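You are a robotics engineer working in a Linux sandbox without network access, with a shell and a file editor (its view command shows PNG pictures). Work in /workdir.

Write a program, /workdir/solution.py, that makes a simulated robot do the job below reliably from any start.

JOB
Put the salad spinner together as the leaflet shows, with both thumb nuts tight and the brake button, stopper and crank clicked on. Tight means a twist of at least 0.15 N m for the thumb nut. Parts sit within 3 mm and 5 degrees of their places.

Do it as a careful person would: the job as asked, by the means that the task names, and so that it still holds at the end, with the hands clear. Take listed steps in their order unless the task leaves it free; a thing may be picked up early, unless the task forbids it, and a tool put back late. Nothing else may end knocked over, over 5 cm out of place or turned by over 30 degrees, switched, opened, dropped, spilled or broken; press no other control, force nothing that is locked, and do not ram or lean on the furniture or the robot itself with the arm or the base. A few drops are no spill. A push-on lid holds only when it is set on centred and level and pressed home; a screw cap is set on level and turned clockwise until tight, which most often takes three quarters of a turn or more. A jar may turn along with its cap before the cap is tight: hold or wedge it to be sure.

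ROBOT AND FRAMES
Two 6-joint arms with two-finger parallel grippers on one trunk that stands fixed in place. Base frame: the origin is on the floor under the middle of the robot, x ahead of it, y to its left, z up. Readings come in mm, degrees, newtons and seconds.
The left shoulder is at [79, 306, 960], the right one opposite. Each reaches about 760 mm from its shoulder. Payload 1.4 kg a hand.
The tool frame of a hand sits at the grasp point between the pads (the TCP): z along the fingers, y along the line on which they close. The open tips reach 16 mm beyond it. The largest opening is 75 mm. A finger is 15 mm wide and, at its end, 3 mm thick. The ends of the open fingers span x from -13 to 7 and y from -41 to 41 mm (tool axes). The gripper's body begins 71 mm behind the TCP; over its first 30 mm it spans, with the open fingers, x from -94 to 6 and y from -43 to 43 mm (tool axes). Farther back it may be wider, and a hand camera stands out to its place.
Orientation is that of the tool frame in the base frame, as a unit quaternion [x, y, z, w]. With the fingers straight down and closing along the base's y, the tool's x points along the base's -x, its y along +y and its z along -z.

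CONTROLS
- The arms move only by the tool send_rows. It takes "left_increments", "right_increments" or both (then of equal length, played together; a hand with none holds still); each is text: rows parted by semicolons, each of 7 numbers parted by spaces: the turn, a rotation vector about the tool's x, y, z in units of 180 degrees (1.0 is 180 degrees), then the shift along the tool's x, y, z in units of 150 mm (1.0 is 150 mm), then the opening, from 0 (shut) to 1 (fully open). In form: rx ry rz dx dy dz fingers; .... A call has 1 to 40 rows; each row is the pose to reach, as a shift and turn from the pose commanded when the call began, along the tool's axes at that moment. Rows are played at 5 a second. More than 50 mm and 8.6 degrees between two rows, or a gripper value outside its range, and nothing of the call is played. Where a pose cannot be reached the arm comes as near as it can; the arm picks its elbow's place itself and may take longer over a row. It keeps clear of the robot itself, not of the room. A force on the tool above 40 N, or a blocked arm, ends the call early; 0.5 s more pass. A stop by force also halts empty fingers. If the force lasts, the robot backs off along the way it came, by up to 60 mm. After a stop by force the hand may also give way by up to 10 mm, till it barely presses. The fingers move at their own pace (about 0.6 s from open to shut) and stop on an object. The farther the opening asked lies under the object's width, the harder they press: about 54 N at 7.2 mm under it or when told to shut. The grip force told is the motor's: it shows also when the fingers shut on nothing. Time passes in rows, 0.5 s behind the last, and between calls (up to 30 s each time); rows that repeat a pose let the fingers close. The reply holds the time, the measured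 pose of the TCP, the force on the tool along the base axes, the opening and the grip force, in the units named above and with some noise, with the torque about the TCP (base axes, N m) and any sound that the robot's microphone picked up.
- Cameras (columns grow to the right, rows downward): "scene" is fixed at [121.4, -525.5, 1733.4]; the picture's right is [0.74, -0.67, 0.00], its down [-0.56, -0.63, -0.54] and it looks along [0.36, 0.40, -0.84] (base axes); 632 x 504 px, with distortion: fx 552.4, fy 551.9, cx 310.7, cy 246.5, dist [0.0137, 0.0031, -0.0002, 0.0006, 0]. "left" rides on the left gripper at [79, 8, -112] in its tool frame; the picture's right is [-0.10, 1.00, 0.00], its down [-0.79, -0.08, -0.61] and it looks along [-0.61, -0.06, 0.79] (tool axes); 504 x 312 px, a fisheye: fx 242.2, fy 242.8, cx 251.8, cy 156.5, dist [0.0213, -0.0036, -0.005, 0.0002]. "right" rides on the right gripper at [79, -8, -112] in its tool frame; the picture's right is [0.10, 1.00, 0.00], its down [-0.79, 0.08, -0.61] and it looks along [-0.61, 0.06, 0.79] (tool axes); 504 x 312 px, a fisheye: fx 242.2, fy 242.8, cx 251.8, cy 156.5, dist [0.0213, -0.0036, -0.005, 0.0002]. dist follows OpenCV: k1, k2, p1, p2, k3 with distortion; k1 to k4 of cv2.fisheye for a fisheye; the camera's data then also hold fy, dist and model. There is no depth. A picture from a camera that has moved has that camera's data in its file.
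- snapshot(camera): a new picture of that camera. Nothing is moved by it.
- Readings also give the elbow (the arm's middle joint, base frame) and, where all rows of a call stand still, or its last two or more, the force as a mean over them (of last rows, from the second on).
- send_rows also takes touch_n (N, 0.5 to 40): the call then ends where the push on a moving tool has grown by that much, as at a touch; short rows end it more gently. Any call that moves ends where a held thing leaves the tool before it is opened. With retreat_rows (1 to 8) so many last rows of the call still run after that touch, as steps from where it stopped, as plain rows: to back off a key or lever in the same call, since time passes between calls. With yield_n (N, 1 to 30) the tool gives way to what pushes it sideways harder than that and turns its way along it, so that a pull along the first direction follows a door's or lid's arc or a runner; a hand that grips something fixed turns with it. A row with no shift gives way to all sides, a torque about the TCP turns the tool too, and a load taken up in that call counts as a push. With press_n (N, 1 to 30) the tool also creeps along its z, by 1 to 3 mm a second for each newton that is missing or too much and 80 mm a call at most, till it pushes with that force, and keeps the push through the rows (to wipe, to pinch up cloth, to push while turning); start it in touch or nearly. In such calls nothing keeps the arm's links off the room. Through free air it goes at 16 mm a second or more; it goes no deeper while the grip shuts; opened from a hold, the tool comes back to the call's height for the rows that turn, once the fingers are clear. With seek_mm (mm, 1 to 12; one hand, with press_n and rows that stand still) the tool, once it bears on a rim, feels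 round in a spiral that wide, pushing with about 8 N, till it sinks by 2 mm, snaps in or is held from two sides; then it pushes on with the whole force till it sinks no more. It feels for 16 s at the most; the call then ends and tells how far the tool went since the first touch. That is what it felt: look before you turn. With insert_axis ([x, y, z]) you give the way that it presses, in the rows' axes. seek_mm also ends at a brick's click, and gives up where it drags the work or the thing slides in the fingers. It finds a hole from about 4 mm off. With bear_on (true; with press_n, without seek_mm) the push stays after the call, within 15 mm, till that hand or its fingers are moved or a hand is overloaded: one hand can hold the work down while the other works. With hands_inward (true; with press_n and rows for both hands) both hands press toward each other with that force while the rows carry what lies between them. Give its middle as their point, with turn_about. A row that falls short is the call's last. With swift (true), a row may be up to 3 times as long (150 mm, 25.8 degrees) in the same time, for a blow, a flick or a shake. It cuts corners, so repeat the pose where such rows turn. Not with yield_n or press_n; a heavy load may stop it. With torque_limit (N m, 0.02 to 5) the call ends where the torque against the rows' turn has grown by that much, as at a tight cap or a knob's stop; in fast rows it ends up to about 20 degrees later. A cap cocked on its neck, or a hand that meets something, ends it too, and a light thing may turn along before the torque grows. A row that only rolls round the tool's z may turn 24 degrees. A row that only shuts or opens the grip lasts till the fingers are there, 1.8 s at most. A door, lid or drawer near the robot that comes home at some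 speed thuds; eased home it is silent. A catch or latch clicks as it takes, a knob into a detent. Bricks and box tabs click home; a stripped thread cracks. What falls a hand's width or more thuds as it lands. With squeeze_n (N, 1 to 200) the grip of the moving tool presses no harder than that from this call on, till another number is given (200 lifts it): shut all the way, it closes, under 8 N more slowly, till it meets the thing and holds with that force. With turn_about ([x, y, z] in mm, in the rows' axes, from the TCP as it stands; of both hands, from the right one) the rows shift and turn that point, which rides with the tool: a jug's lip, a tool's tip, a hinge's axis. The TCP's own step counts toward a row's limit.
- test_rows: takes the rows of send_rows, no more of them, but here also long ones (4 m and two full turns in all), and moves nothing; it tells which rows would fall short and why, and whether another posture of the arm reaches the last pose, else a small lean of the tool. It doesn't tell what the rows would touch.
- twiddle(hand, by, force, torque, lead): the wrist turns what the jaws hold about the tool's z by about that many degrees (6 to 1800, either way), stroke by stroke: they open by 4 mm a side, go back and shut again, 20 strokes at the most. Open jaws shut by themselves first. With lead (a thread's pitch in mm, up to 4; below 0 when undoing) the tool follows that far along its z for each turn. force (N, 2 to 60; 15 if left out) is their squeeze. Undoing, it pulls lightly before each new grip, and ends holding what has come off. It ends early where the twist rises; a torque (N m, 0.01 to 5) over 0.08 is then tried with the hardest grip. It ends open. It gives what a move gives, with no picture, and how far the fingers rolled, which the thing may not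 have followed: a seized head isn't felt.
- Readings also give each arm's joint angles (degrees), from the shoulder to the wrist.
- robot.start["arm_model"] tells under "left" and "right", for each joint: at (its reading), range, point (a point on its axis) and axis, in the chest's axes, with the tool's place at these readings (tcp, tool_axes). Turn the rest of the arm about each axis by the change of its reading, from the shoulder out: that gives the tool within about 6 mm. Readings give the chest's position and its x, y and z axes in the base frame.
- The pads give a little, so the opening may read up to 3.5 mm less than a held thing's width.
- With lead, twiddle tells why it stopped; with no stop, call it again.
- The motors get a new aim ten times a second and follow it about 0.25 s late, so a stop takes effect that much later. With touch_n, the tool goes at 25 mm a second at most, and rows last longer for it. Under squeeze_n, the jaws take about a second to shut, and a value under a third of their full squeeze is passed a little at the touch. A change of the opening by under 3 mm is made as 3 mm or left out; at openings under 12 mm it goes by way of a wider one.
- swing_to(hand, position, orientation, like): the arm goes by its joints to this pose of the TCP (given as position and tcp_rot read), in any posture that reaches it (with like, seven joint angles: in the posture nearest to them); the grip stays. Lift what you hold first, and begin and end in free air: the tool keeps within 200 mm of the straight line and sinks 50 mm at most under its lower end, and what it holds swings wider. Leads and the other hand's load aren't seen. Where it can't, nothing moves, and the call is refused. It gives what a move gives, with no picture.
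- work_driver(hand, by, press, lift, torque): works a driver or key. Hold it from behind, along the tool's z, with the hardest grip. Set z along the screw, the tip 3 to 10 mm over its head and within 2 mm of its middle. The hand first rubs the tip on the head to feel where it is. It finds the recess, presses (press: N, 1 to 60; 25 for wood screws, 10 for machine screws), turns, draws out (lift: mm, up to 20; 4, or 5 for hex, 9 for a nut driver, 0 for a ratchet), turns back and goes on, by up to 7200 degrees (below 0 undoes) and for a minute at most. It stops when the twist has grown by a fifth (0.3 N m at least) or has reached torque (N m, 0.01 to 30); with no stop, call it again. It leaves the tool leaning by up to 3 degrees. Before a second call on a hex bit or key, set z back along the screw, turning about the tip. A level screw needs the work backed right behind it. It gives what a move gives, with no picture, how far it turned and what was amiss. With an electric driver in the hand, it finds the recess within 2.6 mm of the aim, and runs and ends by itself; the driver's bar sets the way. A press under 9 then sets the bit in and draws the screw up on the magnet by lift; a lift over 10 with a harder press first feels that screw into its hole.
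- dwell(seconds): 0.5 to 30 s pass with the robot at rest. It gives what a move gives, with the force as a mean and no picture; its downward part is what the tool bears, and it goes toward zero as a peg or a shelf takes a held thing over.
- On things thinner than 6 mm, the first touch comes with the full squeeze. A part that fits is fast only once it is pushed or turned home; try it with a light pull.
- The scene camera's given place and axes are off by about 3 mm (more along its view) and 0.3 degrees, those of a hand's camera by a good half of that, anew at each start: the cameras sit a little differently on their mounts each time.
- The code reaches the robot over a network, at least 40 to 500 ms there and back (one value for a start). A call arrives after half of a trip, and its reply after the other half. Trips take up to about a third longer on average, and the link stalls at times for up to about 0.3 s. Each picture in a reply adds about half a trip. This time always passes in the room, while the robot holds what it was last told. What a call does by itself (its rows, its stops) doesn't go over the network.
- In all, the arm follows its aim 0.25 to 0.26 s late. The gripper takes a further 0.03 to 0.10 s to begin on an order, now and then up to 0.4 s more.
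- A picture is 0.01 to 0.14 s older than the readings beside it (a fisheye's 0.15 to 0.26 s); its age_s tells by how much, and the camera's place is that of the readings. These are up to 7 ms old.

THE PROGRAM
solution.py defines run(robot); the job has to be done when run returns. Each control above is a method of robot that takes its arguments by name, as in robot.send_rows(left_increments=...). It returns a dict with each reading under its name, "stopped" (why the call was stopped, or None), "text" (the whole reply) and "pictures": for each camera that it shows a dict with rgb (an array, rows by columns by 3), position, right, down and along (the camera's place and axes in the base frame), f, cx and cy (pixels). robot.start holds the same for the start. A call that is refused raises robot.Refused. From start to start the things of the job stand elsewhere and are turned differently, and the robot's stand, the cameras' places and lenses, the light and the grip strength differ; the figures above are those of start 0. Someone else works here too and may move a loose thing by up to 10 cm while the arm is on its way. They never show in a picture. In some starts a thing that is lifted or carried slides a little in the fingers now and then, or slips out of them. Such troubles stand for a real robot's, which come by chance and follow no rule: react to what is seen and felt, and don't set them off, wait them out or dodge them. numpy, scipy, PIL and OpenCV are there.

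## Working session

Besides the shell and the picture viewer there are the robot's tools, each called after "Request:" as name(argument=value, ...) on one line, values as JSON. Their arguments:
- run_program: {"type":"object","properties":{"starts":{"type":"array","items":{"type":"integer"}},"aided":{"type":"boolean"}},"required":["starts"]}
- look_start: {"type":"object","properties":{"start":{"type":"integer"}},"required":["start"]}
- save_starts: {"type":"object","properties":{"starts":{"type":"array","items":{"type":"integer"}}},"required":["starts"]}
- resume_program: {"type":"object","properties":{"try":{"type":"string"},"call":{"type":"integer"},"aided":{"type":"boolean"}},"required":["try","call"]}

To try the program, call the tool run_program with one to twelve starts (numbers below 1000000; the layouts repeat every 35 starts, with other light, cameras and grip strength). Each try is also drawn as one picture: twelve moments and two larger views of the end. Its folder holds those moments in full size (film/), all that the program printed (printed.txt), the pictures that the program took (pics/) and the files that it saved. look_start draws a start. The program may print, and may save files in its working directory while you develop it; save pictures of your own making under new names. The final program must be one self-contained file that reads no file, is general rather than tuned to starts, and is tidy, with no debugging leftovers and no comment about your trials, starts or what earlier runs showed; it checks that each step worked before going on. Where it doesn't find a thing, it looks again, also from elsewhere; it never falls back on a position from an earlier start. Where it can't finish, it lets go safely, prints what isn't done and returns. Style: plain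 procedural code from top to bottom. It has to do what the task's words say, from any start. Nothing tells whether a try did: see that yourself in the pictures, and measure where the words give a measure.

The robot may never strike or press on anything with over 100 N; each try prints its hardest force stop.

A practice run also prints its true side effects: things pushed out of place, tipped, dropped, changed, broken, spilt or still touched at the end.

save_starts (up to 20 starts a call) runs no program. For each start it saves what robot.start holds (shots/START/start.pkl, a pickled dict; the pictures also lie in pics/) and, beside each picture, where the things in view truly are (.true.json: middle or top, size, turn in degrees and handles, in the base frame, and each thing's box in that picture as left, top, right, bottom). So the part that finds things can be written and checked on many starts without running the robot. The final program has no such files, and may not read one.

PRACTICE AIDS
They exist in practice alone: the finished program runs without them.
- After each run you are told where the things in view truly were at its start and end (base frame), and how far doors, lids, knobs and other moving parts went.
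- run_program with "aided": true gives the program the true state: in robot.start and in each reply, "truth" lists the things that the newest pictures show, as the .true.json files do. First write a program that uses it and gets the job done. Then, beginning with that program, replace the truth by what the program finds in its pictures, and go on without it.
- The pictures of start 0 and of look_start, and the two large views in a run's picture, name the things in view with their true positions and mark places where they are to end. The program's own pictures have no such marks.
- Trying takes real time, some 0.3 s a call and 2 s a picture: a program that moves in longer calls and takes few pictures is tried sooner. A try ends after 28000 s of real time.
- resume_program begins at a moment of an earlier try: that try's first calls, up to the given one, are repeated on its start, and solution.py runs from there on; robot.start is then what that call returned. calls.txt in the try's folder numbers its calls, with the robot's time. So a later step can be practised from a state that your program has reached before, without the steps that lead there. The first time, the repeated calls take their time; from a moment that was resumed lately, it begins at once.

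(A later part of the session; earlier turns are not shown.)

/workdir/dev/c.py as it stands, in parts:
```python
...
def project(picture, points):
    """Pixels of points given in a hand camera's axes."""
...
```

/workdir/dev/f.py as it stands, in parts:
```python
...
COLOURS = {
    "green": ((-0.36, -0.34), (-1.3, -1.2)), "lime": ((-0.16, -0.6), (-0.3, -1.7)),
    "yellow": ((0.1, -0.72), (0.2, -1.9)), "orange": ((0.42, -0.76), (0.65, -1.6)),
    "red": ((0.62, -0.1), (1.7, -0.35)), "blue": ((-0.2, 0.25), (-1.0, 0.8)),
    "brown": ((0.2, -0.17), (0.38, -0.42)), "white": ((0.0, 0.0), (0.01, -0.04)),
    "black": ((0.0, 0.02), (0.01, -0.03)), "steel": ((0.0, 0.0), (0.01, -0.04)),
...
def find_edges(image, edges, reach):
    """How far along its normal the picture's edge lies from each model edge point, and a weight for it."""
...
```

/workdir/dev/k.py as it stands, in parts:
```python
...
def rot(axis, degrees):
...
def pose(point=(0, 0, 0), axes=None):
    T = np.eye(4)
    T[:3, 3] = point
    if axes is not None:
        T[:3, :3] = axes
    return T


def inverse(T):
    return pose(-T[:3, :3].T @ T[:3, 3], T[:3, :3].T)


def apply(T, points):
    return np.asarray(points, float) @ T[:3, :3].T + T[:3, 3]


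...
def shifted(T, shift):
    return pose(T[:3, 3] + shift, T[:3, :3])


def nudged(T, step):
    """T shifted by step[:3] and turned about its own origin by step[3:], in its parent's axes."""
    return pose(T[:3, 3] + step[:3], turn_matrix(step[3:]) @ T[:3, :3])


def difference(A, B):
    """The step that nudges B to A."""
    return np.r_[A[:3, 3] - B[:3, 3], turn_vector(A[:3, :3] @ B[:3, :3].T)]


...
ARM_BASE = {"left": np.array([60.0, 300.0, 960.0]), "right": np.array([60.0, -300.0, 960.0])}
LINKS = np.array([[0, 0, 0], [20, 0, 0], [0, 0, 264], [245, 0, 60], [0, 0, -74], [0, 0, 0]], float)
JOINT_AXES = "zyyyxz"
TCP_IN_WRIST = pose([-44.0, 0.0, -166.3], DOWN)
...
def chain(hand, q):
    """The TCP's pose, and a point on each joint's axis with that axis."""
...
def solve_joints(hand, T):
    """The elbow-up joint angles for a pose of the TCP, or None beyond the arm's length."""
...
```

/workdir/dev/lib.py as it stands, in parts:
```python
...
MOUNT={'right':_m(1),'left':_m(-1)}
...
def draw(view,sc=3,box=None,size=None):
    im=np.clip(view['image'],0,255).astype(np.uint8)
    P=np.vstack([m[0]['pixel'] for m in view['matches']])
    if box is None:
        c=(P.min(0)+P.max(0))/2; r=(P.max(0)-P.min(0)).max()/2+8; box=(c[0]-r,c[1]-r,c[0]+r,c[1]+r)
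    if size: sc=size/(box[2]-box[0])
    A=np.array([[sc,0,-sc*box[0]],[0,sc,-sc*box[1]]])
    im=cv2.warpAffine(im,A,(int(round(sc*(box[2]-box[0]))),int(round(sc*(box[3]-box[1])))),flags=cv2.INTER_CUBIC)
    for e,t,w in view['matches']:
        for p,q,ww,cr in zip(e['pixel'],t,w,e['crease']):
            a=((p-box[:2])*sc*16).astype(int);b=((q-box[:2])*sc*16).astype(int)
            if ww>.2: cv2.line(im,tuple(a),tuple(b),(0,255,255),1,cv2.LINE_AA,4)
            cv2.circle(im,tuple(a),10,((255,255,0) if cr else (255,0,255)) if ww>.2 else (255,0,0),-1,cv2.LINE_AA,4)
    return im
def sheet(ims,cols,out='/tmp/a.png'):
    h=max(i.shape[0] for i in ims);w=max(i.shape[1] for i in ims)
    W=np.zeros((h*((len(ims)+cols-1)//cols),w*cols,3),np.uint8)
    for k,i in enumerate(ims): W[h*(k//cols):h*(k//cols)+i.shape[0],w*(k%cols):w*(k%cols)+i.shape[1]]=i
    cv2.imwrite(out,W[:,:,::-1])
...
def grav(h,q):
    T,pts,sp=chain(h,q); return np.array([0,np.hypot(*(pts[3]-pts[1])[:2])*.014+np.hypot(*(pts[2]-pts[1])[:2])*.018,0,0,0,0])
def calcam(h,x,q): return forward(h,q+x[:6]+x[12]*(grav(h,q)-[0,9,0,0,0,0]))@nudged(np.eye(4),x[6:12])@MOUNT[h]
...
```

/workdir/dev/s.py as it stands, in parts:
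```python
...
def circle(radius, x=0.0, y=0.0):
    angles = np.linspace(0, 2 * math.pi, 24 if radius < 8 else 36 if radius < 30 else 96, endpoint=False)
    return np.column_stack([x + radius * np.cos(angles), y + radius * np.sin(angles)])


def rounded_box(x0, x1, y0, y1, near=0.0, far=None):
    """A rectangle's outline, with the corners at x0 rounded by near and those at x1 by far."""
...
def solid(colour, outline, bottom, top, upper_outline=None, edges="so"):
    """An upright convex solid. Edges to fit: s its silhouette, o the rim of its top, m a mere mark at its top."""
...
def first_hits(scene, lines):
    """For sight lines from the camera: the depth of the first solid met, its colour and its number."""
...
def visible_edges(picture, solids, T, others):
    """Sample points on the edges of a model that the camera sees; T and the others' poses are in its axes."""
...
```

View /tmp/a.png

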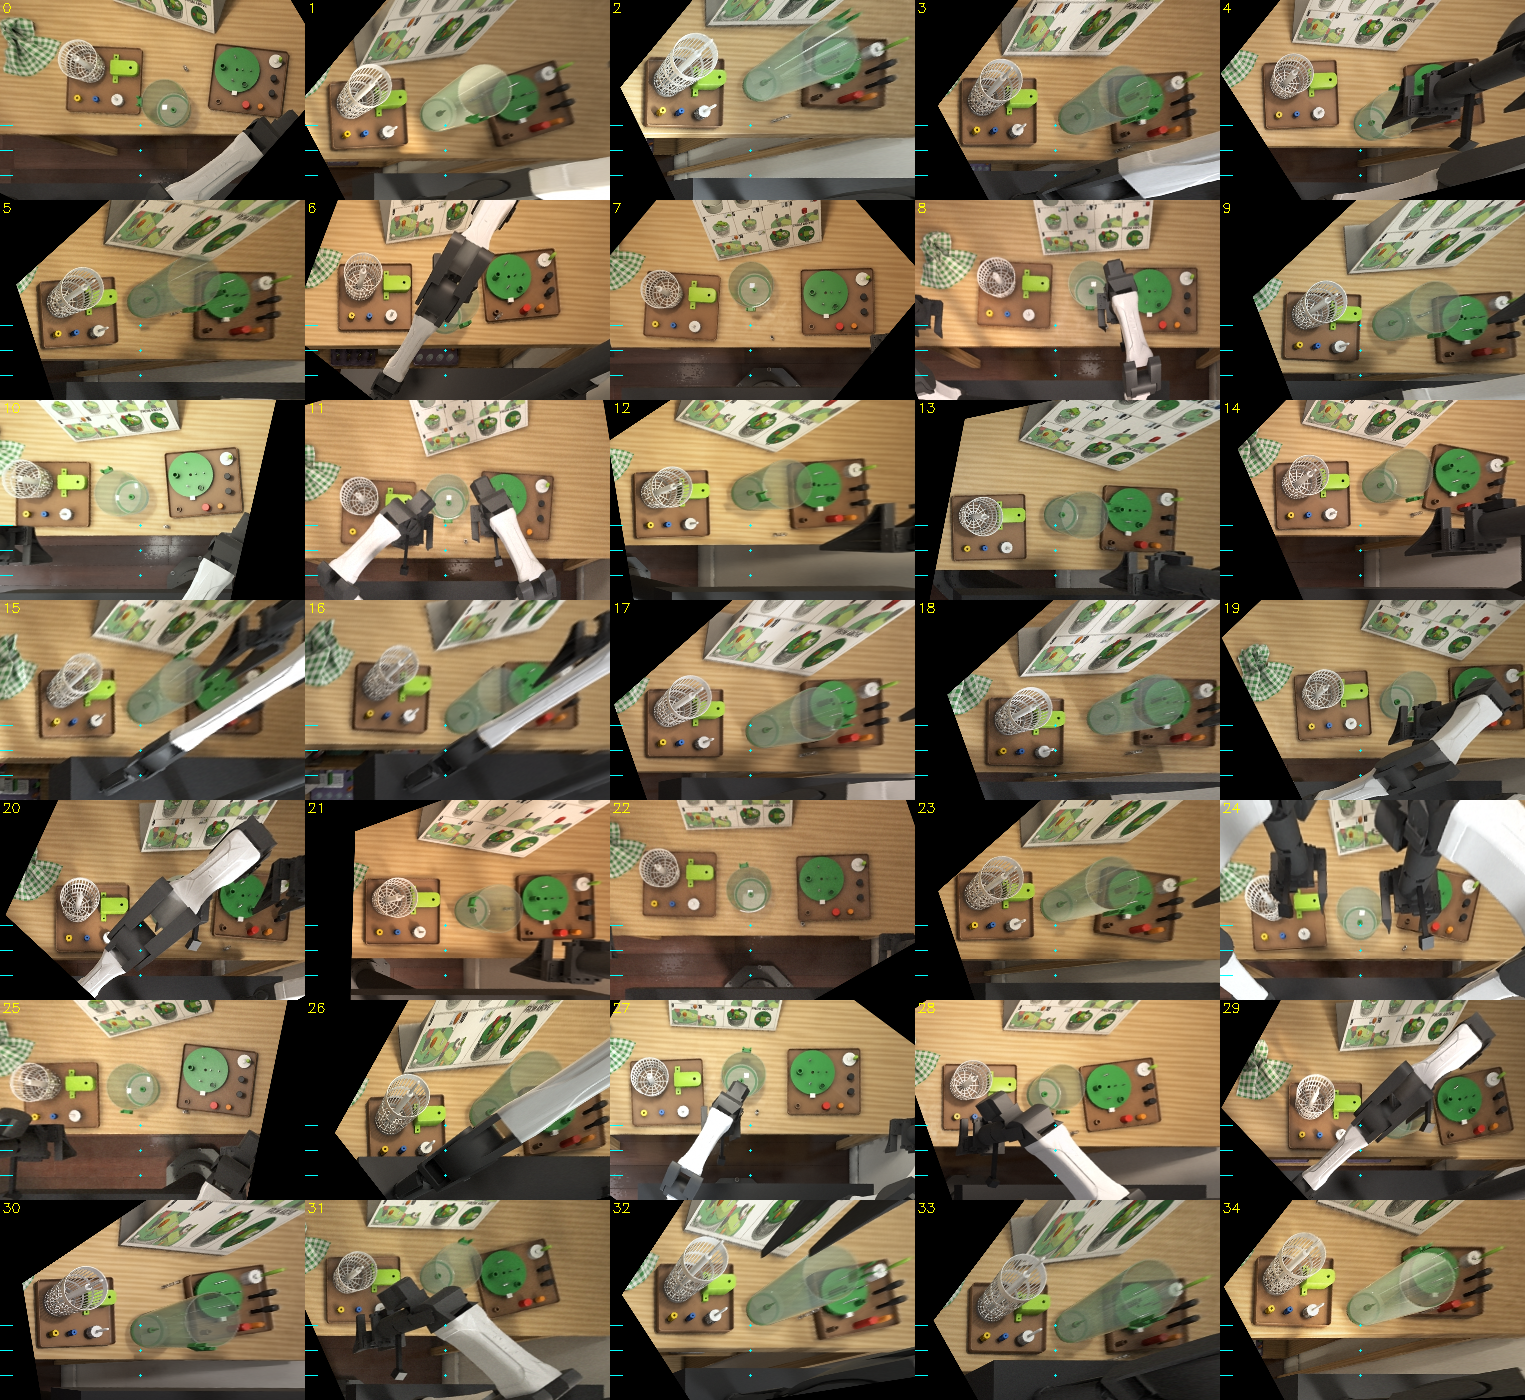

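```bash
cd /workdir; cat >> dev/lib.py <<'E'
def crop(w,p,r,size=215,gain=1.0,check=True):
    c=apply(inverse(w['true']),p); u=project(w['picture'],c); rr=r*242/np.linalg.norm(c)
    if check and not(10<u[0]<494 and 5<u[1]<220): return None
    if check and first_hits(w['hand'],(c/np.linalg.norm(c))[None])[2][0]>=0: return None
    sc=size/2/rr; A=np.array([[-sc,0,size/2+sc*u[0]],[0,-sc,size/2+sc*u[1]]])
    return np.linalg.norm(c),cv2.warpAffine(np.clip(w['image']*gain,0,255).astype(np.uint8),A,(size,size),flags=cv2.INTER_CUBIC)
E
cat > dev/t10.py <<'E'
from lib import *
W=pickle.load(open('dev/allviews.pkl','rb'))
B=[w for w in W if w['side']=='left']
C=[c for c in (crop(w,[437,345,800],95,370) for w in B) if c]; C.sort(key=lambda c:c[0]); I=[c[1] for c in C[:24:3]]
sheet(I,4)
E
python3 dev/t10.py
```

```text
(no output)
```

View /tmp/a.png

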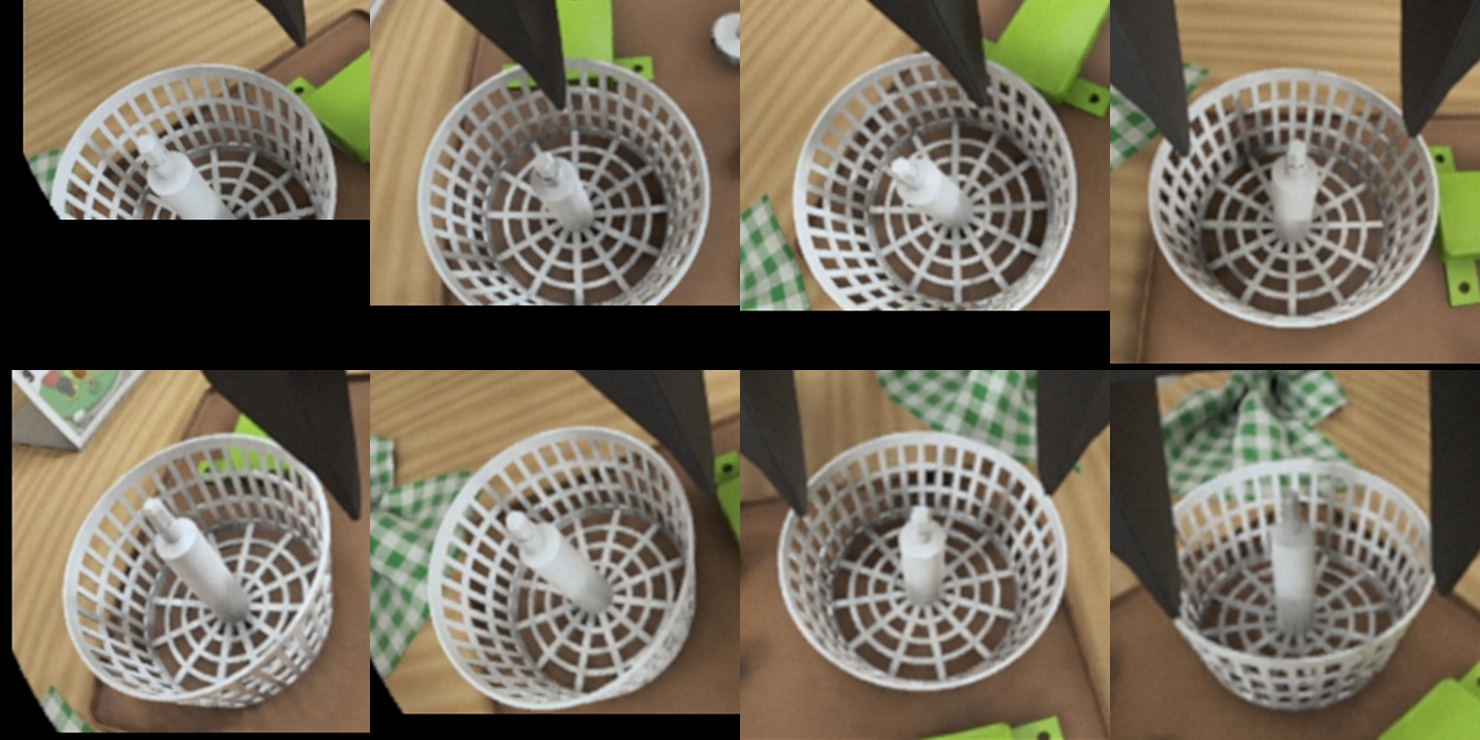

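```bash
cd /workdir; cat > dev/t12.py <<'E'
from lib import *
import sys
W=pickle.load(open('dev/allviews.pkl','rb'))
COLOURS['mint']=((-0.2,-0.12),(-0.5,-0.4))
def G(P,n):
    g=lambda k:P[n+'.'+k]
    if n=='lid': return [solid('green',circle(g('R')),-g('t'),0,edges='s'),solid('white',rounded_box(-g('tw'),g('tw'),-g('ty'),-83.15),g('tb'),g('th'),edges='s'),
        solid('green',circle(g('wr'),g('wx'),0),0,g('wh'),edges='o'),solid('dark',circle(g('wi'),g('wx'),0),g('wh')-1,g('wh'),edges='m'),
        solid('green',circle(g('pr'),g('px'),g('py')),0,g('ph'),edges='o'),solid('dark',circle(g('pi'),g('px'),g('py')),g('ph')-1,g('ph'),edges='m'),solid('dark',circle(g('hr')),-1,0,edges='m')]+\
        [solid('steel',circle(g('sr'),g('sx'),s*g('sy')),0,g('sh'),edges='s') for s in(-1,1)]+[solid('steel',circle(g('ir'),x,0),0,g('ih'),edges='s') for x in (g('i1'),g('i2'))]
    if n=='cover': return [solid('lime',rounded_box(g('x0'),g('x1'),-g('w'),g('w'),g('rn'),g('rf')),g('b'),g('h'),edges='s'),
      solid('lime',rounded_box(-12-g('ew'),-12+g('ew'),-g('el'),g('el')),g('b'),g('eh'),edges='s'),
      solid('dark',circle(g('hr'),g('hx'),0),g('h')-1,g('h'),edges='m')]+[solid('dark',circle(g('er'),-12,s*g('ey')),g('eh')-1,g('eh'),edges='m') for s in(-1,1)]
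    if n=='basket': return [solid('white',circle(g('r0')),0,g('h'),circle(g('r')),edges='s')]
    if n in('tray1','tray2'):
        g=lambda k:P['tray.'+k]; return [solid('brown',rounded_box(-g('a'),g('a'),-g('b'),g('b'),g('r')),0,g('h'),edges='s')]
    if n=='bowl': return [solid('green',circle(g('dr')),g('db'),g('dh'),edges='s'),solid('green',circle(g('pr')),g('dh'),g('ph'),circle(g('pt')),edges='s'),
        solid('green',rounded_box(-g('fw'),g('fw'),-g('fy'),-g('fi')),g('fb'),g('fh'),edges='s')]+\
        [solid('green',rounded_box(g('gi'),g('go'),-g('gy'),-g('gn'))@np.diag([s,s])@np.diag([1,s])[:, :] if s>0 else rounded_box(-g('go'),-g('gi'),-g('gy'),-g('gn')),g('fh'),g('gh'),rounded_box(g('ti'),g('to'),-g('gy'),-g('gn')) if s>0 else rounded_box(-g('to'),-g('ti'),-g('gy'),-g('gn')),edges='s') for s in(-1,1)]+\
        [solid('mark',circle(g('r1')),g('z1')-1,g('z1'),edges='m'),solid('mark',circle(g('r2')),g('z2')-1,g('z2'),edges='m'),solid('mark',circle(g('R')),g('H')-1,g('H'),edges='m')]
    if n in('yellow','blue'): return [solid(n,circle(g('r')),g('b'),g('h'),edges='so'),solid('dark',circle(g('hr')),g('h')-1,g('h'),edges='m')]
    if n=='white': return [solid(n,circle(g('r')),g('b'),g('h'),edges='s'),solid(n,circle(g('hr')),g('h'),g('sh'),edges='s')]
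    if n=='button': return [solid('red',circle(g('r')),g('b'),g('h'),edges='s')]
    if n=='stopper': return [solid('orange',circle(g('r')),g('b'),g('h'),edges='s')]
    if n in('nut1','nut2'):
        g=lambda k:P['nut.'+k]; return [solid('black',circle(g('r')),g('m'),g('h'),edges='s'),solid('black',circle(g('r2')),g('b'),g('m'),edges='s')]
    if n=='crank': return [solid('white',circle(g('r')),g('b'),g('h'),edges='s'),solid('lime',circle(g('kr'),g('kx'),g('ky')),g('kb'),g('kh'),edges='s')]
def add(n,**k):
    for a,b in k.items(): P[n+'.'+a]=b
if os.path.exists('dev/ba.pkl'): P,X=pickle.load(open('dev/ba.pkl','rb'))
else:
    P={}
    add('lid',R=87.5,t=.3,tw=9.7,ty=99.8,tb=-3.3,th=1.25,wr=10.8,wx=-54,wh=17,wi=7,pr=11.4,px=36,py=-56,ph=7.3,pi=8.3,hr=5,sr=3,sx=-12,sy=46,sh=16,ir=2.5,ih=10,i1=22,i2=54)
    add('cover',x0=-25.8,x1=79.7,w=27.75,rn=5.7,rf=17.3,b=0.5,h=18,ew=9.9,el=56,eh=4.5,hr=4.86,hx=54,er=3.3,ey=46)
    add('basket',r0=58,h=62,r=71); add('tray',a=145,b=130,r=10,h=15)
    add('bowl',dr=11,db=5,dh=8,pr=4,ph=20,pt=2,fw=18,fy=99,fi=84,fb=80,fh=89,gi=11,go=18,gy=98,gn=88,gh=101,ti=15,to=18,r1=57,z1=3,r2=64,z2=3,R=85,H=91)
    add('yellow',r=12.27,b=0,h=10,hr=4); add('blue',r=10.1,b=0,h=10,hr=2.85); add('white',r=22.5,b=0,h=10,hr=4.5,sh=31.7)
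    add('button',r=14,b=0,h=21); add('stopper',r=10.65,b=7,h=19.5); add('nut',r=12.1,m=17.7,h=28,r2=7,b=0); add('crank',r=26.2,b=0,h=11,kr=6.8,kx=18,ky=2.5,kb=13,kh=35)
    X=dict(lid=[470.5,-277,755,-88],cover=[438,231,744,-90],basket=[437,345,744,-90],tray1=[392,285,740,-90],tray2=[438,-324,740,-88],bowl=[375.5,-31,740,-17],yellow=[311,380,750,-90],blue=[311,310,750,-90],white=[311,225,750,-90],
      button=[338,-332,744,-88],stopper=[340,-389,744,-88],nut1=[453,-423,744,-88],nut2=[395,-425,744,-88],crank=[526,-421,744,-88])
    X={k:np.array(v,float) for k,v in X.items()}
    for h in MOUNT:
        U=[w for w in W if w['side']==h]
        X[h]=least_squares(lambda x:np.r_[np.concatenate([difference(calcam(h,x,solve_joints(h,w['camera']@inverse(MOUNT[h]))),w['true']) for w in U]),x*.01],np.zeros(13)).x
N=[n for n in X if n not in MOUNT]
fixed=['lid.t','lid.sx','cover.b','bowl.db']
TR=dict(lid=[470.5,-277,755,-88],cover=[446,231,744,-90],basket=[446,345,744,-90],tray1=[400,285,740,-90],tray2=[438,-324,740,-88],bowl=[372.7,-30.3,740,-17],yellow=[320,380,750,-90],blue=[320,310,750,-90],white=[320,225,750,-90],button=[338,-332,744,-88],stopper=[340,-389,744,-88],nut1=[453,-423,744,-88],nut2=[395,-425,744,-88],crank=[526,-421,744,-88])
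def TW(v): return pose(v[:3],rot('z',v[3]))
for w in W: w['qq']=solve_joints(w['side'],w['camera']@inverse(MOUNT[w['side']])); w['nu']=np.zeros(6)
keys=[k for k in P if k not in fixed]; ix={k:i for i,k in enumerate(keys)}; n0=len(keys)
for n in N: ix[n]=n0; n0+=4
for h in MOUNT: ix[h]=n0; n0+=13
NS=np.array([.4,.4,.3,.06,.06,.06])
for reach in eval(sys.argv[1]):
    M={n:G(P,n) for n in N}; pre=lambda n:n.rstrip('12')+'.'
    Mk={(n,k):G({**P,k:P[k]+.003},n) for n in N for k in keys if k.startswith(pre(n))}
    H=np.zeros((n0,n0)); g=np.zeros(n0); back=[]; stat={n:[] for n in N}
    for w in W:
        h=w['side']; C=calcam(h,X[h],w['qq'])@nudged(np.eye(4),w['nu']); w['true']=C; I=inverse(C)
        Jc=np.column_stack([difference(I@calcam(h,X[h]+.01*u,w['qq'])@nudged(np.eye(4),w['nu']),np.eye(4))/.01 for u in np.eye(13)])
        near=[n for n in N if np.linalg.norm(C[:3,3]-X[n][:3])<(330 if n[:4] in('tray','bowl','lid','bask','cove') else 260)]
        HB=np.diag(NS**-2); gB=w['nu']/NS**2; HAB=np.zeros((n0,6)); w['matches']=[]
        for n in near:
            T=I@TW(X[n]); oth=[(M[m],I@TW(X[m])) for m in N if m!=n and (m[:4]!='tray')]+w['hand']
            if n!='bowl': oth.append(([solid('hand',circle(70),0,92,circle(88),edges='')],I@TW(X['bowl'])))
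            e=visible_edges(w['picture'],M[n],T,oth)
            if len(e['pixel'])<6: continue
            off,wt=find_edges(w['image'],e,reach); t=e['pixel']+off[:,None]*e['normal']; w['matches'].append((e,t,wt))
            def pts(Mn): return np.array([Mn[a]['points'][min(b,len(Mn[a]['points'])-1)] for a,b in e['source']])
            res=lambda p,T:np.sum((project(w['picture'],apply(T,p))-t)*e['normal'],1)
            r=res(e['point'],T); A=np.zeros((len(r),n0))
            for (m,k),Mn in Mk.items():
                if m==n: a=(res(pts(Mn),T)-r)/.003; a[np.abs(a)>20]=0; A[:,ix[k]]=a
            for j in range(4): A[:,ix[n]+j]=(res(e['point'],I@TW(X[n]+.01*np.eye(4)[j]))-r)/.01
            B=np.column_stack([(res(e['point'],inverse(nudged(np.eye(4),.01*u))@T)-r)/.01 for u in np.eye(6)])
            A[:,ix[h]:ix[h]+13]=B@Jc
            Wt=wt/(1+(r/(.3*reach))**2)**2/(.35*reach)**2
            H+=A.T@(A*Wt[:,None]); g+=A.T@(Wt*r); HAB+=A.T@(B*Wt[:,None]); HB+=B.T@(B*Wt[:,None]); gB=gB+B.T@(Wt*r); stat[n]+=list(np.where(wt>.2,np.abs(r),9))
        K=HAB@np.linalg.inv(HB); H-=K@HAB.T; g-=K@gB; back.append((w,HB,gB,HAB))
    pri=np.zeros(n0); err=np.zeros(n0); pri[:len(keys)]=1 if reach<=3 else 1e4
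    for n in N: pri[ix[n]:ix[n]+4]=[.3,.3,30 if n!='lid' else .1,3 if n not in('lid','cover','tray1','tray2','bowl') else .5]; err[ix[n]:ix[n]+4]=X[n]-TR[n]
    for h in MOUNT: pri[ix[h]:ix[h]+13]=np.r_[[3]*6,[1.5]*3,[.2]*3,.1]**-2; err[ix[h]:ix[h]+13]=X[h]
    H+=np.diag(pri); d=-np.linalg.solve(H,g+pri*err)
    for k in keys: P[k]+=d[ix[k]]
    for n in X: X[n]+=d[ix[n]:ix[n]+len(X[n])]
    for w,HB,gB,HAB in back: w['nu']-=np.linalg.solve(HB,gB+HAB.T@d)
print({n:(round(np.mean(np.array(s)<1),2),round(float(np.median([a for a in s if a<9])),2)) for n,s in stat.items()})
for n in X: print(n,X[n]-(TR[n] if n in TR else 0),' '.join('%s=%.2f'%(k.split('.')[1],P[k]) for k in P if k.startswith(n.rstrip('1')+'.')))
for h in MOUNT: print('nu',h,np.std([w['nu'] for w in W if w['side']==h],0))
pickle.dump((P,X),open('dev/ba.pkl','wb'))
S=[w for w in W if w.get('tag')=='bowl'][3:7]+[w for w in W if w.get('tag')=='cover'][:2]
sheet([draw(w,box=(60,0,444,230),sc=2) for w in S],2)
for w in W: w.pop('matches')
pickle.dump(W,open('dev/allviews.pkl','wb'))
E
time python3 dev/t12.py "(10,8,6,4,3,3,2,2,2,2,2,2)"
```

```text
{'lid': (np.float64(0.81), 0.24), 'cover': (np.float64(0.96), 0.15), 'basket': (np.float64(0.94), 0.15), 'tray1': (np.float64(0.34), 0.28), 'tray2': (np.float64(0.23), 0.31), 'bowl': (np.float64(0.77), 0.27), 'yellow': (np.float64(0.88), 0.3), 'blue': (np.float64(0.93), 0.23), 'white': (np.float64(0.8), 0.37), 'button': (np.float64(0.8), 0.24), 'stopper': (np.float64(0.85), 0.27), 'nut1': (np.float64(0.79), 0.25), 'nut2': (np.float64(0.68), 0.25), 'crank': (np.float64(0.84), 0.27)}
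lid [ 2.04 -1.13 -1.72 -0.76] R=87.72 t=0.30 tw=9.95 ty=100.17 tb=-3.17 th=1.06 wr=10.78 wx=-54.08 wh=17.13 wi=6.84 pr=11.35 px=36.03 py=-56.13 ph=7.42 pi=8.32 hr=4.96 sr=2.64 sx=-12.00 sy=45.96 sh=15.19 ir=1.77 ih=9.90 i1=21.95 i2=53.91
cover [-7.24  0.17  0.04  0.72] x0=-25.91 x1=80.26 w=27.96 rn=5.86 rf=17.46 b=0.50 h=17.03 ew=9.94 el=56.42 eh=4.34 hr=4.89 hx=54.48 er=3.33 ey=46.30
basket [-8.83  1.8  -0.13 -1.  ] r0=58.41 h=66.53 r=72.57
tray1 [-7.82  1.53  0.13  0.69] a=145.21 b=130.24 r=11.35 h=10.82
tray2 [ 1.6  -1.54 -0.1  -0.49] 
bowl [ 5.8  -0.16  0.06 -0.36] dr=10.62 db=5.00 dh=9.24 pr=4.00 ph=17.31 pt=3.87 fw=16.70 fy=98.28 fi=85.46 fb=79.85 fh=89.17 gi=9.57 go=16.46 gy=98.56 gn=89.18 gh=100.27 ti=13.17 to=16.68 r1=56.12 z1=0.22 r2=64.02 z2=1.28 R=85.54 H=89.84
yellow [-9.92  0.35  0.   -0.04] r=12.35 b=0.77 h=10.06 hr=4.12
blue [-8.96 -0.05  0.   -0.01] r=10.05 b=-0.18 h=9.66 hr=2.88
white [-7.79 -0.41  0.    0.03] r=22.81 b=0.63 h=9.23 hr=4.01 sh=31.71
button [ 1.27 -0.06 -0.   -0.13] r=14.04 b=-0.08 h=20.02
stopper [ 0.73 -0.16 -0.   -0.01] r=10.74 b=6.78 h=18.67
nut1 [ 0.67 -1.53 -0.03 -0.02] r=12.15 m=16.50 h=26.43 r2=7.18 b=0.09
nut2 [ 0.7  -0.78  0.03  0.01] 
crank [ 0.58 -2.14 -0.   -0.09] r=26.21 b=-0.02 h=10.73 kr=6.20 kx=17.82 ky=0.30 kb=12.10 kh=33.60
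right [-0.11 -0.41  0.92 -1.66 -0.77 -3.49 -0.46  0.58 -0.7  -0.08  0.15  0.01  0.05] 
left [ 0.95 -0.33  0.56  1.59 -1.26  2.98 -2.84  2.45  3.   -0.14 -0.03 -0.05 -0.03] 
nu right [0.49 0.35 0.28 0.04 0.05 0.04]
nu left [0.47 0.36 0.25 0.04 0.06 0.04]Traceback (most recent call last):
  File "/workdir/dev/t12.py", line 92, in <module>
    sheet([draw(w,box=(60,0,444,230),sc=2) for w in S],2)
           ~~~~^^^^^^^^^^^^^^^^^^^^^^^^^^^
  File "/workdir/dev/lib.py", line 20, in draw
    im=cv2.warpAffine(im,A,(int(round(sc*(box[2]-box[0]))),int(round(sc*(box[3]-box[1])))),flags=cv2.INTER_CUBIC)
cv2.error: OpenCV(4.12.0) /io/opencv/modules/imgproc/src/imgwarp.cpp:2729: error: (-215:Assertion failed) (M0.type() == CV_32F || M0.type() == CV_64F) && M0.rows == 2 && M0.cols == 3 in function 'warpAffine'


real	0m54.003s
user	1m41.790s
sys	0m0.838s
```

View /tmp/a.png

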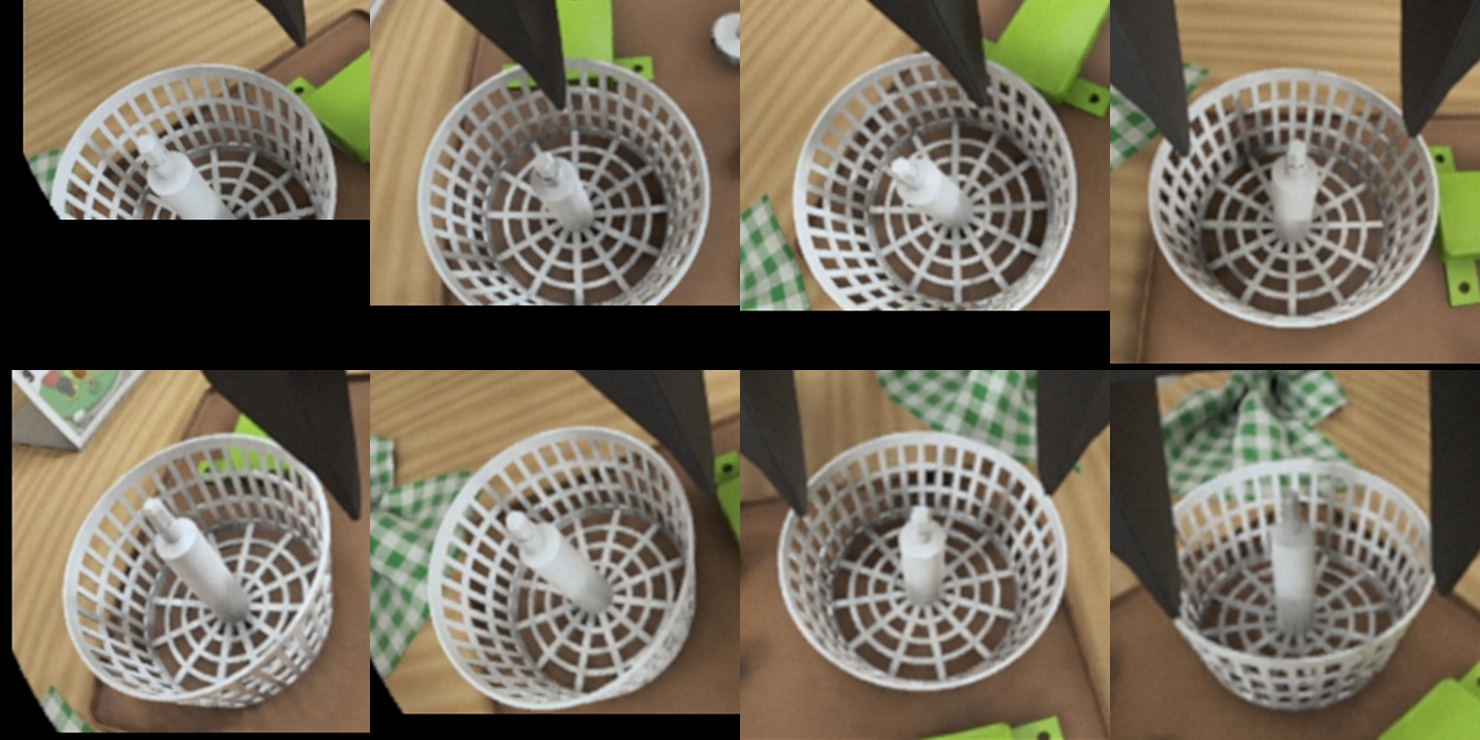

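```bash
cd /workdir; sed -i 's/A=np.array(\[\[sc,0,-sc\*box\[0\]\],\[0,sc,-sc\*box\[1\]\]\])/A=np.array([[sc,0,-sc*box[0]],[0,sc,-sc*box[1]]],float)/' dev/lib.py; python3 dev/t12.py "(2,)" > /dev/null; cat > dev/t13.py <<'E'
from lib import *
W=pickle.load(open('dev/allviews.pkl','rb'))
def ch(h,q,dl):
    point, axes = ARM_BASE[h], np.eye(3)
    for link, name, angle in zip(LINKS+dl, JOINT_AXES, q):
        point = point + axes @ link; axes = axes @ rot(name, angle)
    return pose(point, axes) @ TCP_IN_WRIST
groups=dict(off=(0,6,3),mount=(6,9,2),mrot=(9,12,.2),flex=(12,13,.1),base=(13,16,5),btilt=(16,18,1),gain=(18,24,.02),flex3=(24,26,.2),link=(26,30,3),wav=(30,42,1),axis=(42,48,1))
def cam(h,x,q):
    T,pts,sp=chain(h,q); r=lambda a,b:np.hypot(*(a-b)[:2])
    qq=q*(1+x[18:24])+x[:6]+x[12]*(grav(h,q)-[0,9,0,0,0,0])+x[30:36]*np.sin(np.radians(q))+x[36:42]*np.cos(np.radians(q))
    qq[2]+=x[24]*(r(T[:3,3],pts[2])*.014); qq[3]+=x[25]*r(T[:3,3],pts[3])*.01
    dl=np.zeros((6,3)); dl[2,2]=x[26]; dl[3,0]=x[27]; dl[4,2]=x[28]; dl[1,0]=x[29]
    A=ch(h,qq,dl); B=pose(ARM_BASE[h]); A=B@nudged(np.eye(4),np.r_[x[13:18],0])@inverse(B)@A
    return A@nudged(np.eye(4),x[6:12])@MOUNT[h]
for h,sh in (('left',[8.3,-.6,0]),('right',[-1,1,0])):
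    U=[w for w in W if w['side']==h]
    for use in ([],['base'],['btilt'],['base','btilt'],['gain'],['link'],['flex3'],['base','btilt','gain','link','flex3']):
        idx=np.concatenate([np.arange(*groups[g][:2]) for g in ['off','mount','mrot','flex']+use]); S=np.concatenate([np.full(groups[g][1]-groups[g][0],groups[g][2]) for g in ['off','mount','mrot','flex']+use])
        def res(y,raw=False):
            x=np.zeros(48); x[idx]=y
            D=np.array([difference(cam(h,x,w['qq']),shifted(w['true'],sh)) for w in U])
            return D if raw else np.r_[(D/[.6,.6,.5,.1,.1,.1]).ravel(),y/S]
        o=least_squares(res,np.zeros(len(idx)),x_scale=S)
        print(h,use,round(o.cost),np.sqrt((res(o.x,True)**2).mean(0)),'\n     ',o.x)
E
python3 dev/t13.py
```

```text
Traceback (most recent call last):
  File "/workdir/dev/t12.py", line 92, in <module>
    sheet([draw(w,box=(60,0,444,230),sc=2) for w in S],2)
           ~~~~^^^^^^^^^^^^^^^^^^^^^^^^^^^
  File "/workdir/dev/lib.py", line 15, in draw
    P=np.vstack([m[0]['pixel'] for m in view['matches']])
ValueError: need at least one array to concatenate
Traceback (most recent call last):
  File "/workdir/dev/t13.py", line 24, in <module>
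    o=least_squares(res,np.zeros(len(idx)),x_scale=S)
  File "/workdir/dev/t13.py", line 22, in res
    D=np.array([difference(cam(h,x,w['qq']),shifted(w['true'],sh)) for w in U])
                                   ~^^^^^^
KeyError: 'qq'
```

View /tmp/a.png

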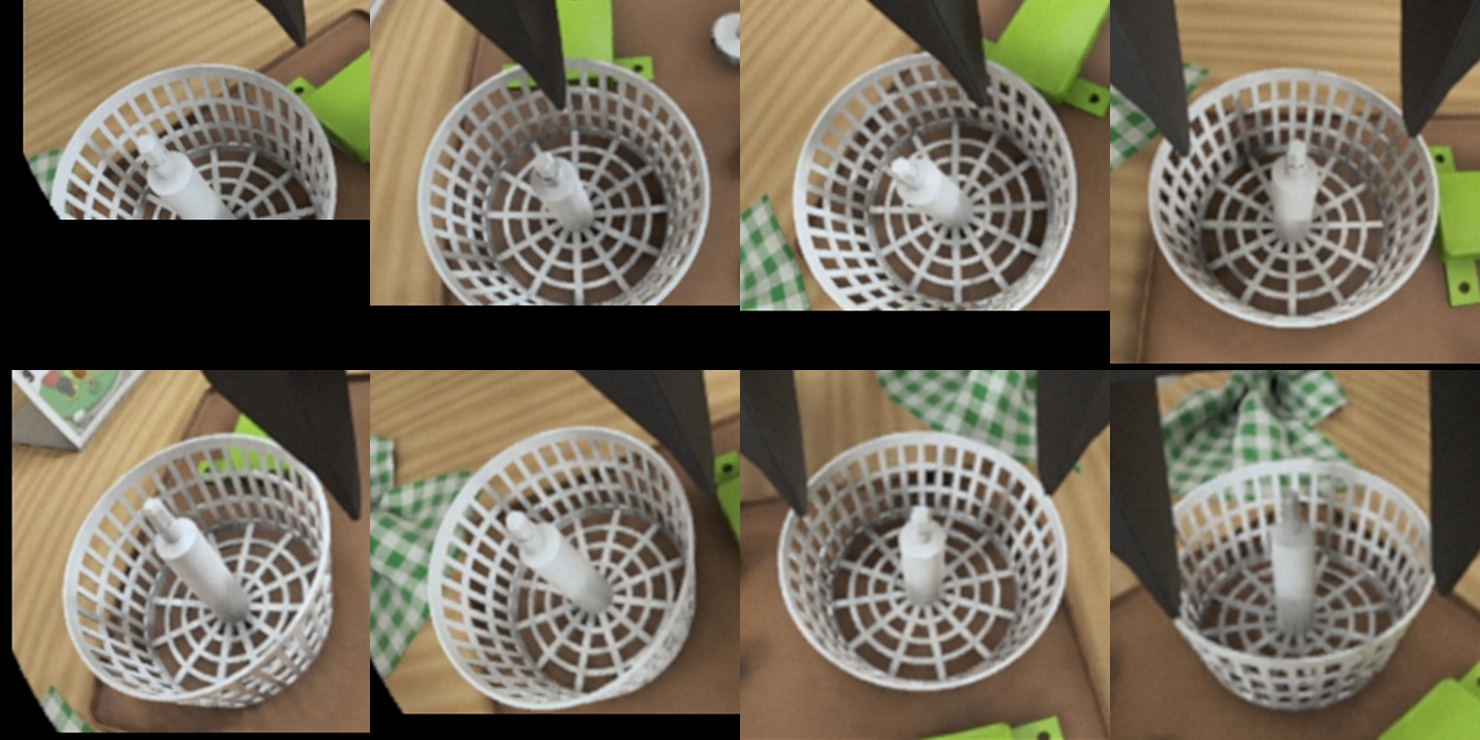

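```bash
cd /workdir; python3 - <<'E'
s=open('dev/t12.py').read()
s=s.replace("S=[w for w in W if w.get('tag')=='bowl'][3:7]","S=[w for w in W if w.get('tag')=='bowl' and w['matches']][3:7]")
open('dev/t12.py','w').write(s)
E
python3 dev/t12.py "(3,2,2,2)" > /dev/null; python3 dev/t13.py
```

```text
left [] 514 [1.64 1.34 1.3  0.05 0.11 0.05] 
      [ 0.8   0.72 -2.14  2.98 -1.26  3.05 -2.85  2.73  7.77 -0.14 -0.01 -0.03 -0.1 ]
left ['base'] 41 [0.3  0.38 0.24 0.04 0.04 0.05] 
      [ 0.86 -0.36  0.52  1.67 -1.25  3.   -2.89  2.43  2.26 -0.13 -0.03 -0.03 -0.03  8.78 -0.51 -1.05]
left ['btilt'] 510 [1.63 1.33 1.29 0.05 0.11 0.05] 
      [ 0.81  0.87 -2.13  2.95 -1.31  3.05 -2.83  2.72  7.77 -0.13  0.01 -0.03 -0.1   0.05 -0.16]
left ['base', 'btilt'] 40 [0.3  0.38 0.25 0.04 0.04 0.05] 
      [ 0.86 -0.32  0.52  1.66 -1.27  3.   -2.88  2.43  2.28 -0.13 -0.02 -0.03 -0.03  8.77 -0.47 -1.04  0.02 -0.04]
left ['gain'] 303 [1.09 0.98 0.81 0.09 0.13 0.1 ] 
      [ 0.78  1.24 -2.77  3.83 -1.28  3.05 -2.2   2.75  7.99 -0.16  0.07 -0.03  0.04 -0.01  0.    0.02  0.02  0.01 -0.  ]
left ['link'] 179 [0.54 1.31 0.31 0.04 0.04 0.05] 
      [ 0.8  -0.33  0.3   1.85 -1.26  3.05 -2.27  2.7  10.65 -0.15 -0.03 -0.03 -0.03  1.12  0.68  5.85  7.44]
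left ['flex3'] 453 [1.46 1.34 1.11 0.05 0.14 0.05] 
      [ 0.8   0.77 -3.45  3.23 -1.25  3.05 -2.75  2.69  8.69 -0.14 -0.02 -0.03 -0.07  0.34 -0.09]
left ['base', 'btilt', 'gain', 'link', 'flex3'] 33 [0.24 0.38 0.21 0.03 0.03 0.05] 
      [ 0.88 -0.13  0.04  1.77 -1.26  2.98 -2.86  2.42  2.61 -0.12 -0.03 -0.03 -0.    8.68 -0.6  -1.03  0.   -0.07 -0.   -0.    0.   -0.   -0.   -0.   -0.87  0.01  0.77 -0.1   0.08 -0.09]
right [] 93 [0.46 0.57 0.24 0.05 0.04 0.04] 
      [ 0.17 -0.53  1.18 -1.78 -0.76 -3.62 -0.42  0.62 -1.   -0.06  0.15  0.01  0.06]
right ['base'] 57 [0.29 0.43 0.22 0.04 0.04 0.04] 
      [ 0.04 -0.39  0.93 -1.68 -0.77 -3.49 -0.37  0.56 -0.44 -0.09  0.15  0.01  0.05 -1.03  0.93  0.46]
right ['btilt'] 91 [0.46 0.57 0.24 0.04 0.04 0.04] 
      [ 0.17 -0.48  1.18 -1.78 -0.75 -3.62 -0.41  0.62 -0.98 -0.06  0.15  0.01  0.06 -0.01 -0.06]
right ['base', 'btilt'] 55 [0.29 0.43 0.22 0.04 0.03 0.04] 
      [ 0.04 -0.34  0.93 -1.68 -0.76 -3.49 -0.37  0.56 -0.44 -0.09  0.15  0.01  0.05 -1.05  0.92  0.42  0.01 -0.06]
right ['gain'] 81 [0.38 0.53 0.23 0.05 0.04 0.05] 
      [ 0.16 -0.94  1.28 -1.96 -0.77 -3.62 -0.47  0.6  -1.28 -0.06  0.15  0.01 -0.04  0.    0.01 -0.   -0.    0.    0.  ]
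right ['link'] 77 [0.35 0.55 0.2  0.05 0.04 0.04] 
      [ 0.17 -0.19  0.77 -1.73 -0.77 -3.62 -0.47  0.59 -0.88 -0.06  0.15  0.01  0.05 -1.17  0.28  1.82 -1.1 ]
right ['flex3'] 92 [0.46 0.58 0.24 0.05 0.04 0.04] 
      [ 0.17 -0.53  1.09 -1.77 -0.76 -3.62 -0.42  0.61 -0.97 -0.06  0.15  0.01  0.06  0.03 -0.01]
right ['base', 'btilt', 'gain', 'link', 'flex3'] 47 [0.25 0.41 0.18 0.03 0.03 0.04] 
      [ 0.04 -0.62  0.64 -1.69 -0.75 -3.49 -0.29  0.53  0.16 -0.09  0.16  0.01 -0.02 -1.04  0.91  0.6  -0.01 -0.05  0.    0.01 -0.    0.    0.    0.   -0.2   0.24  1.06 -0.39  0.07 -0.03]
```

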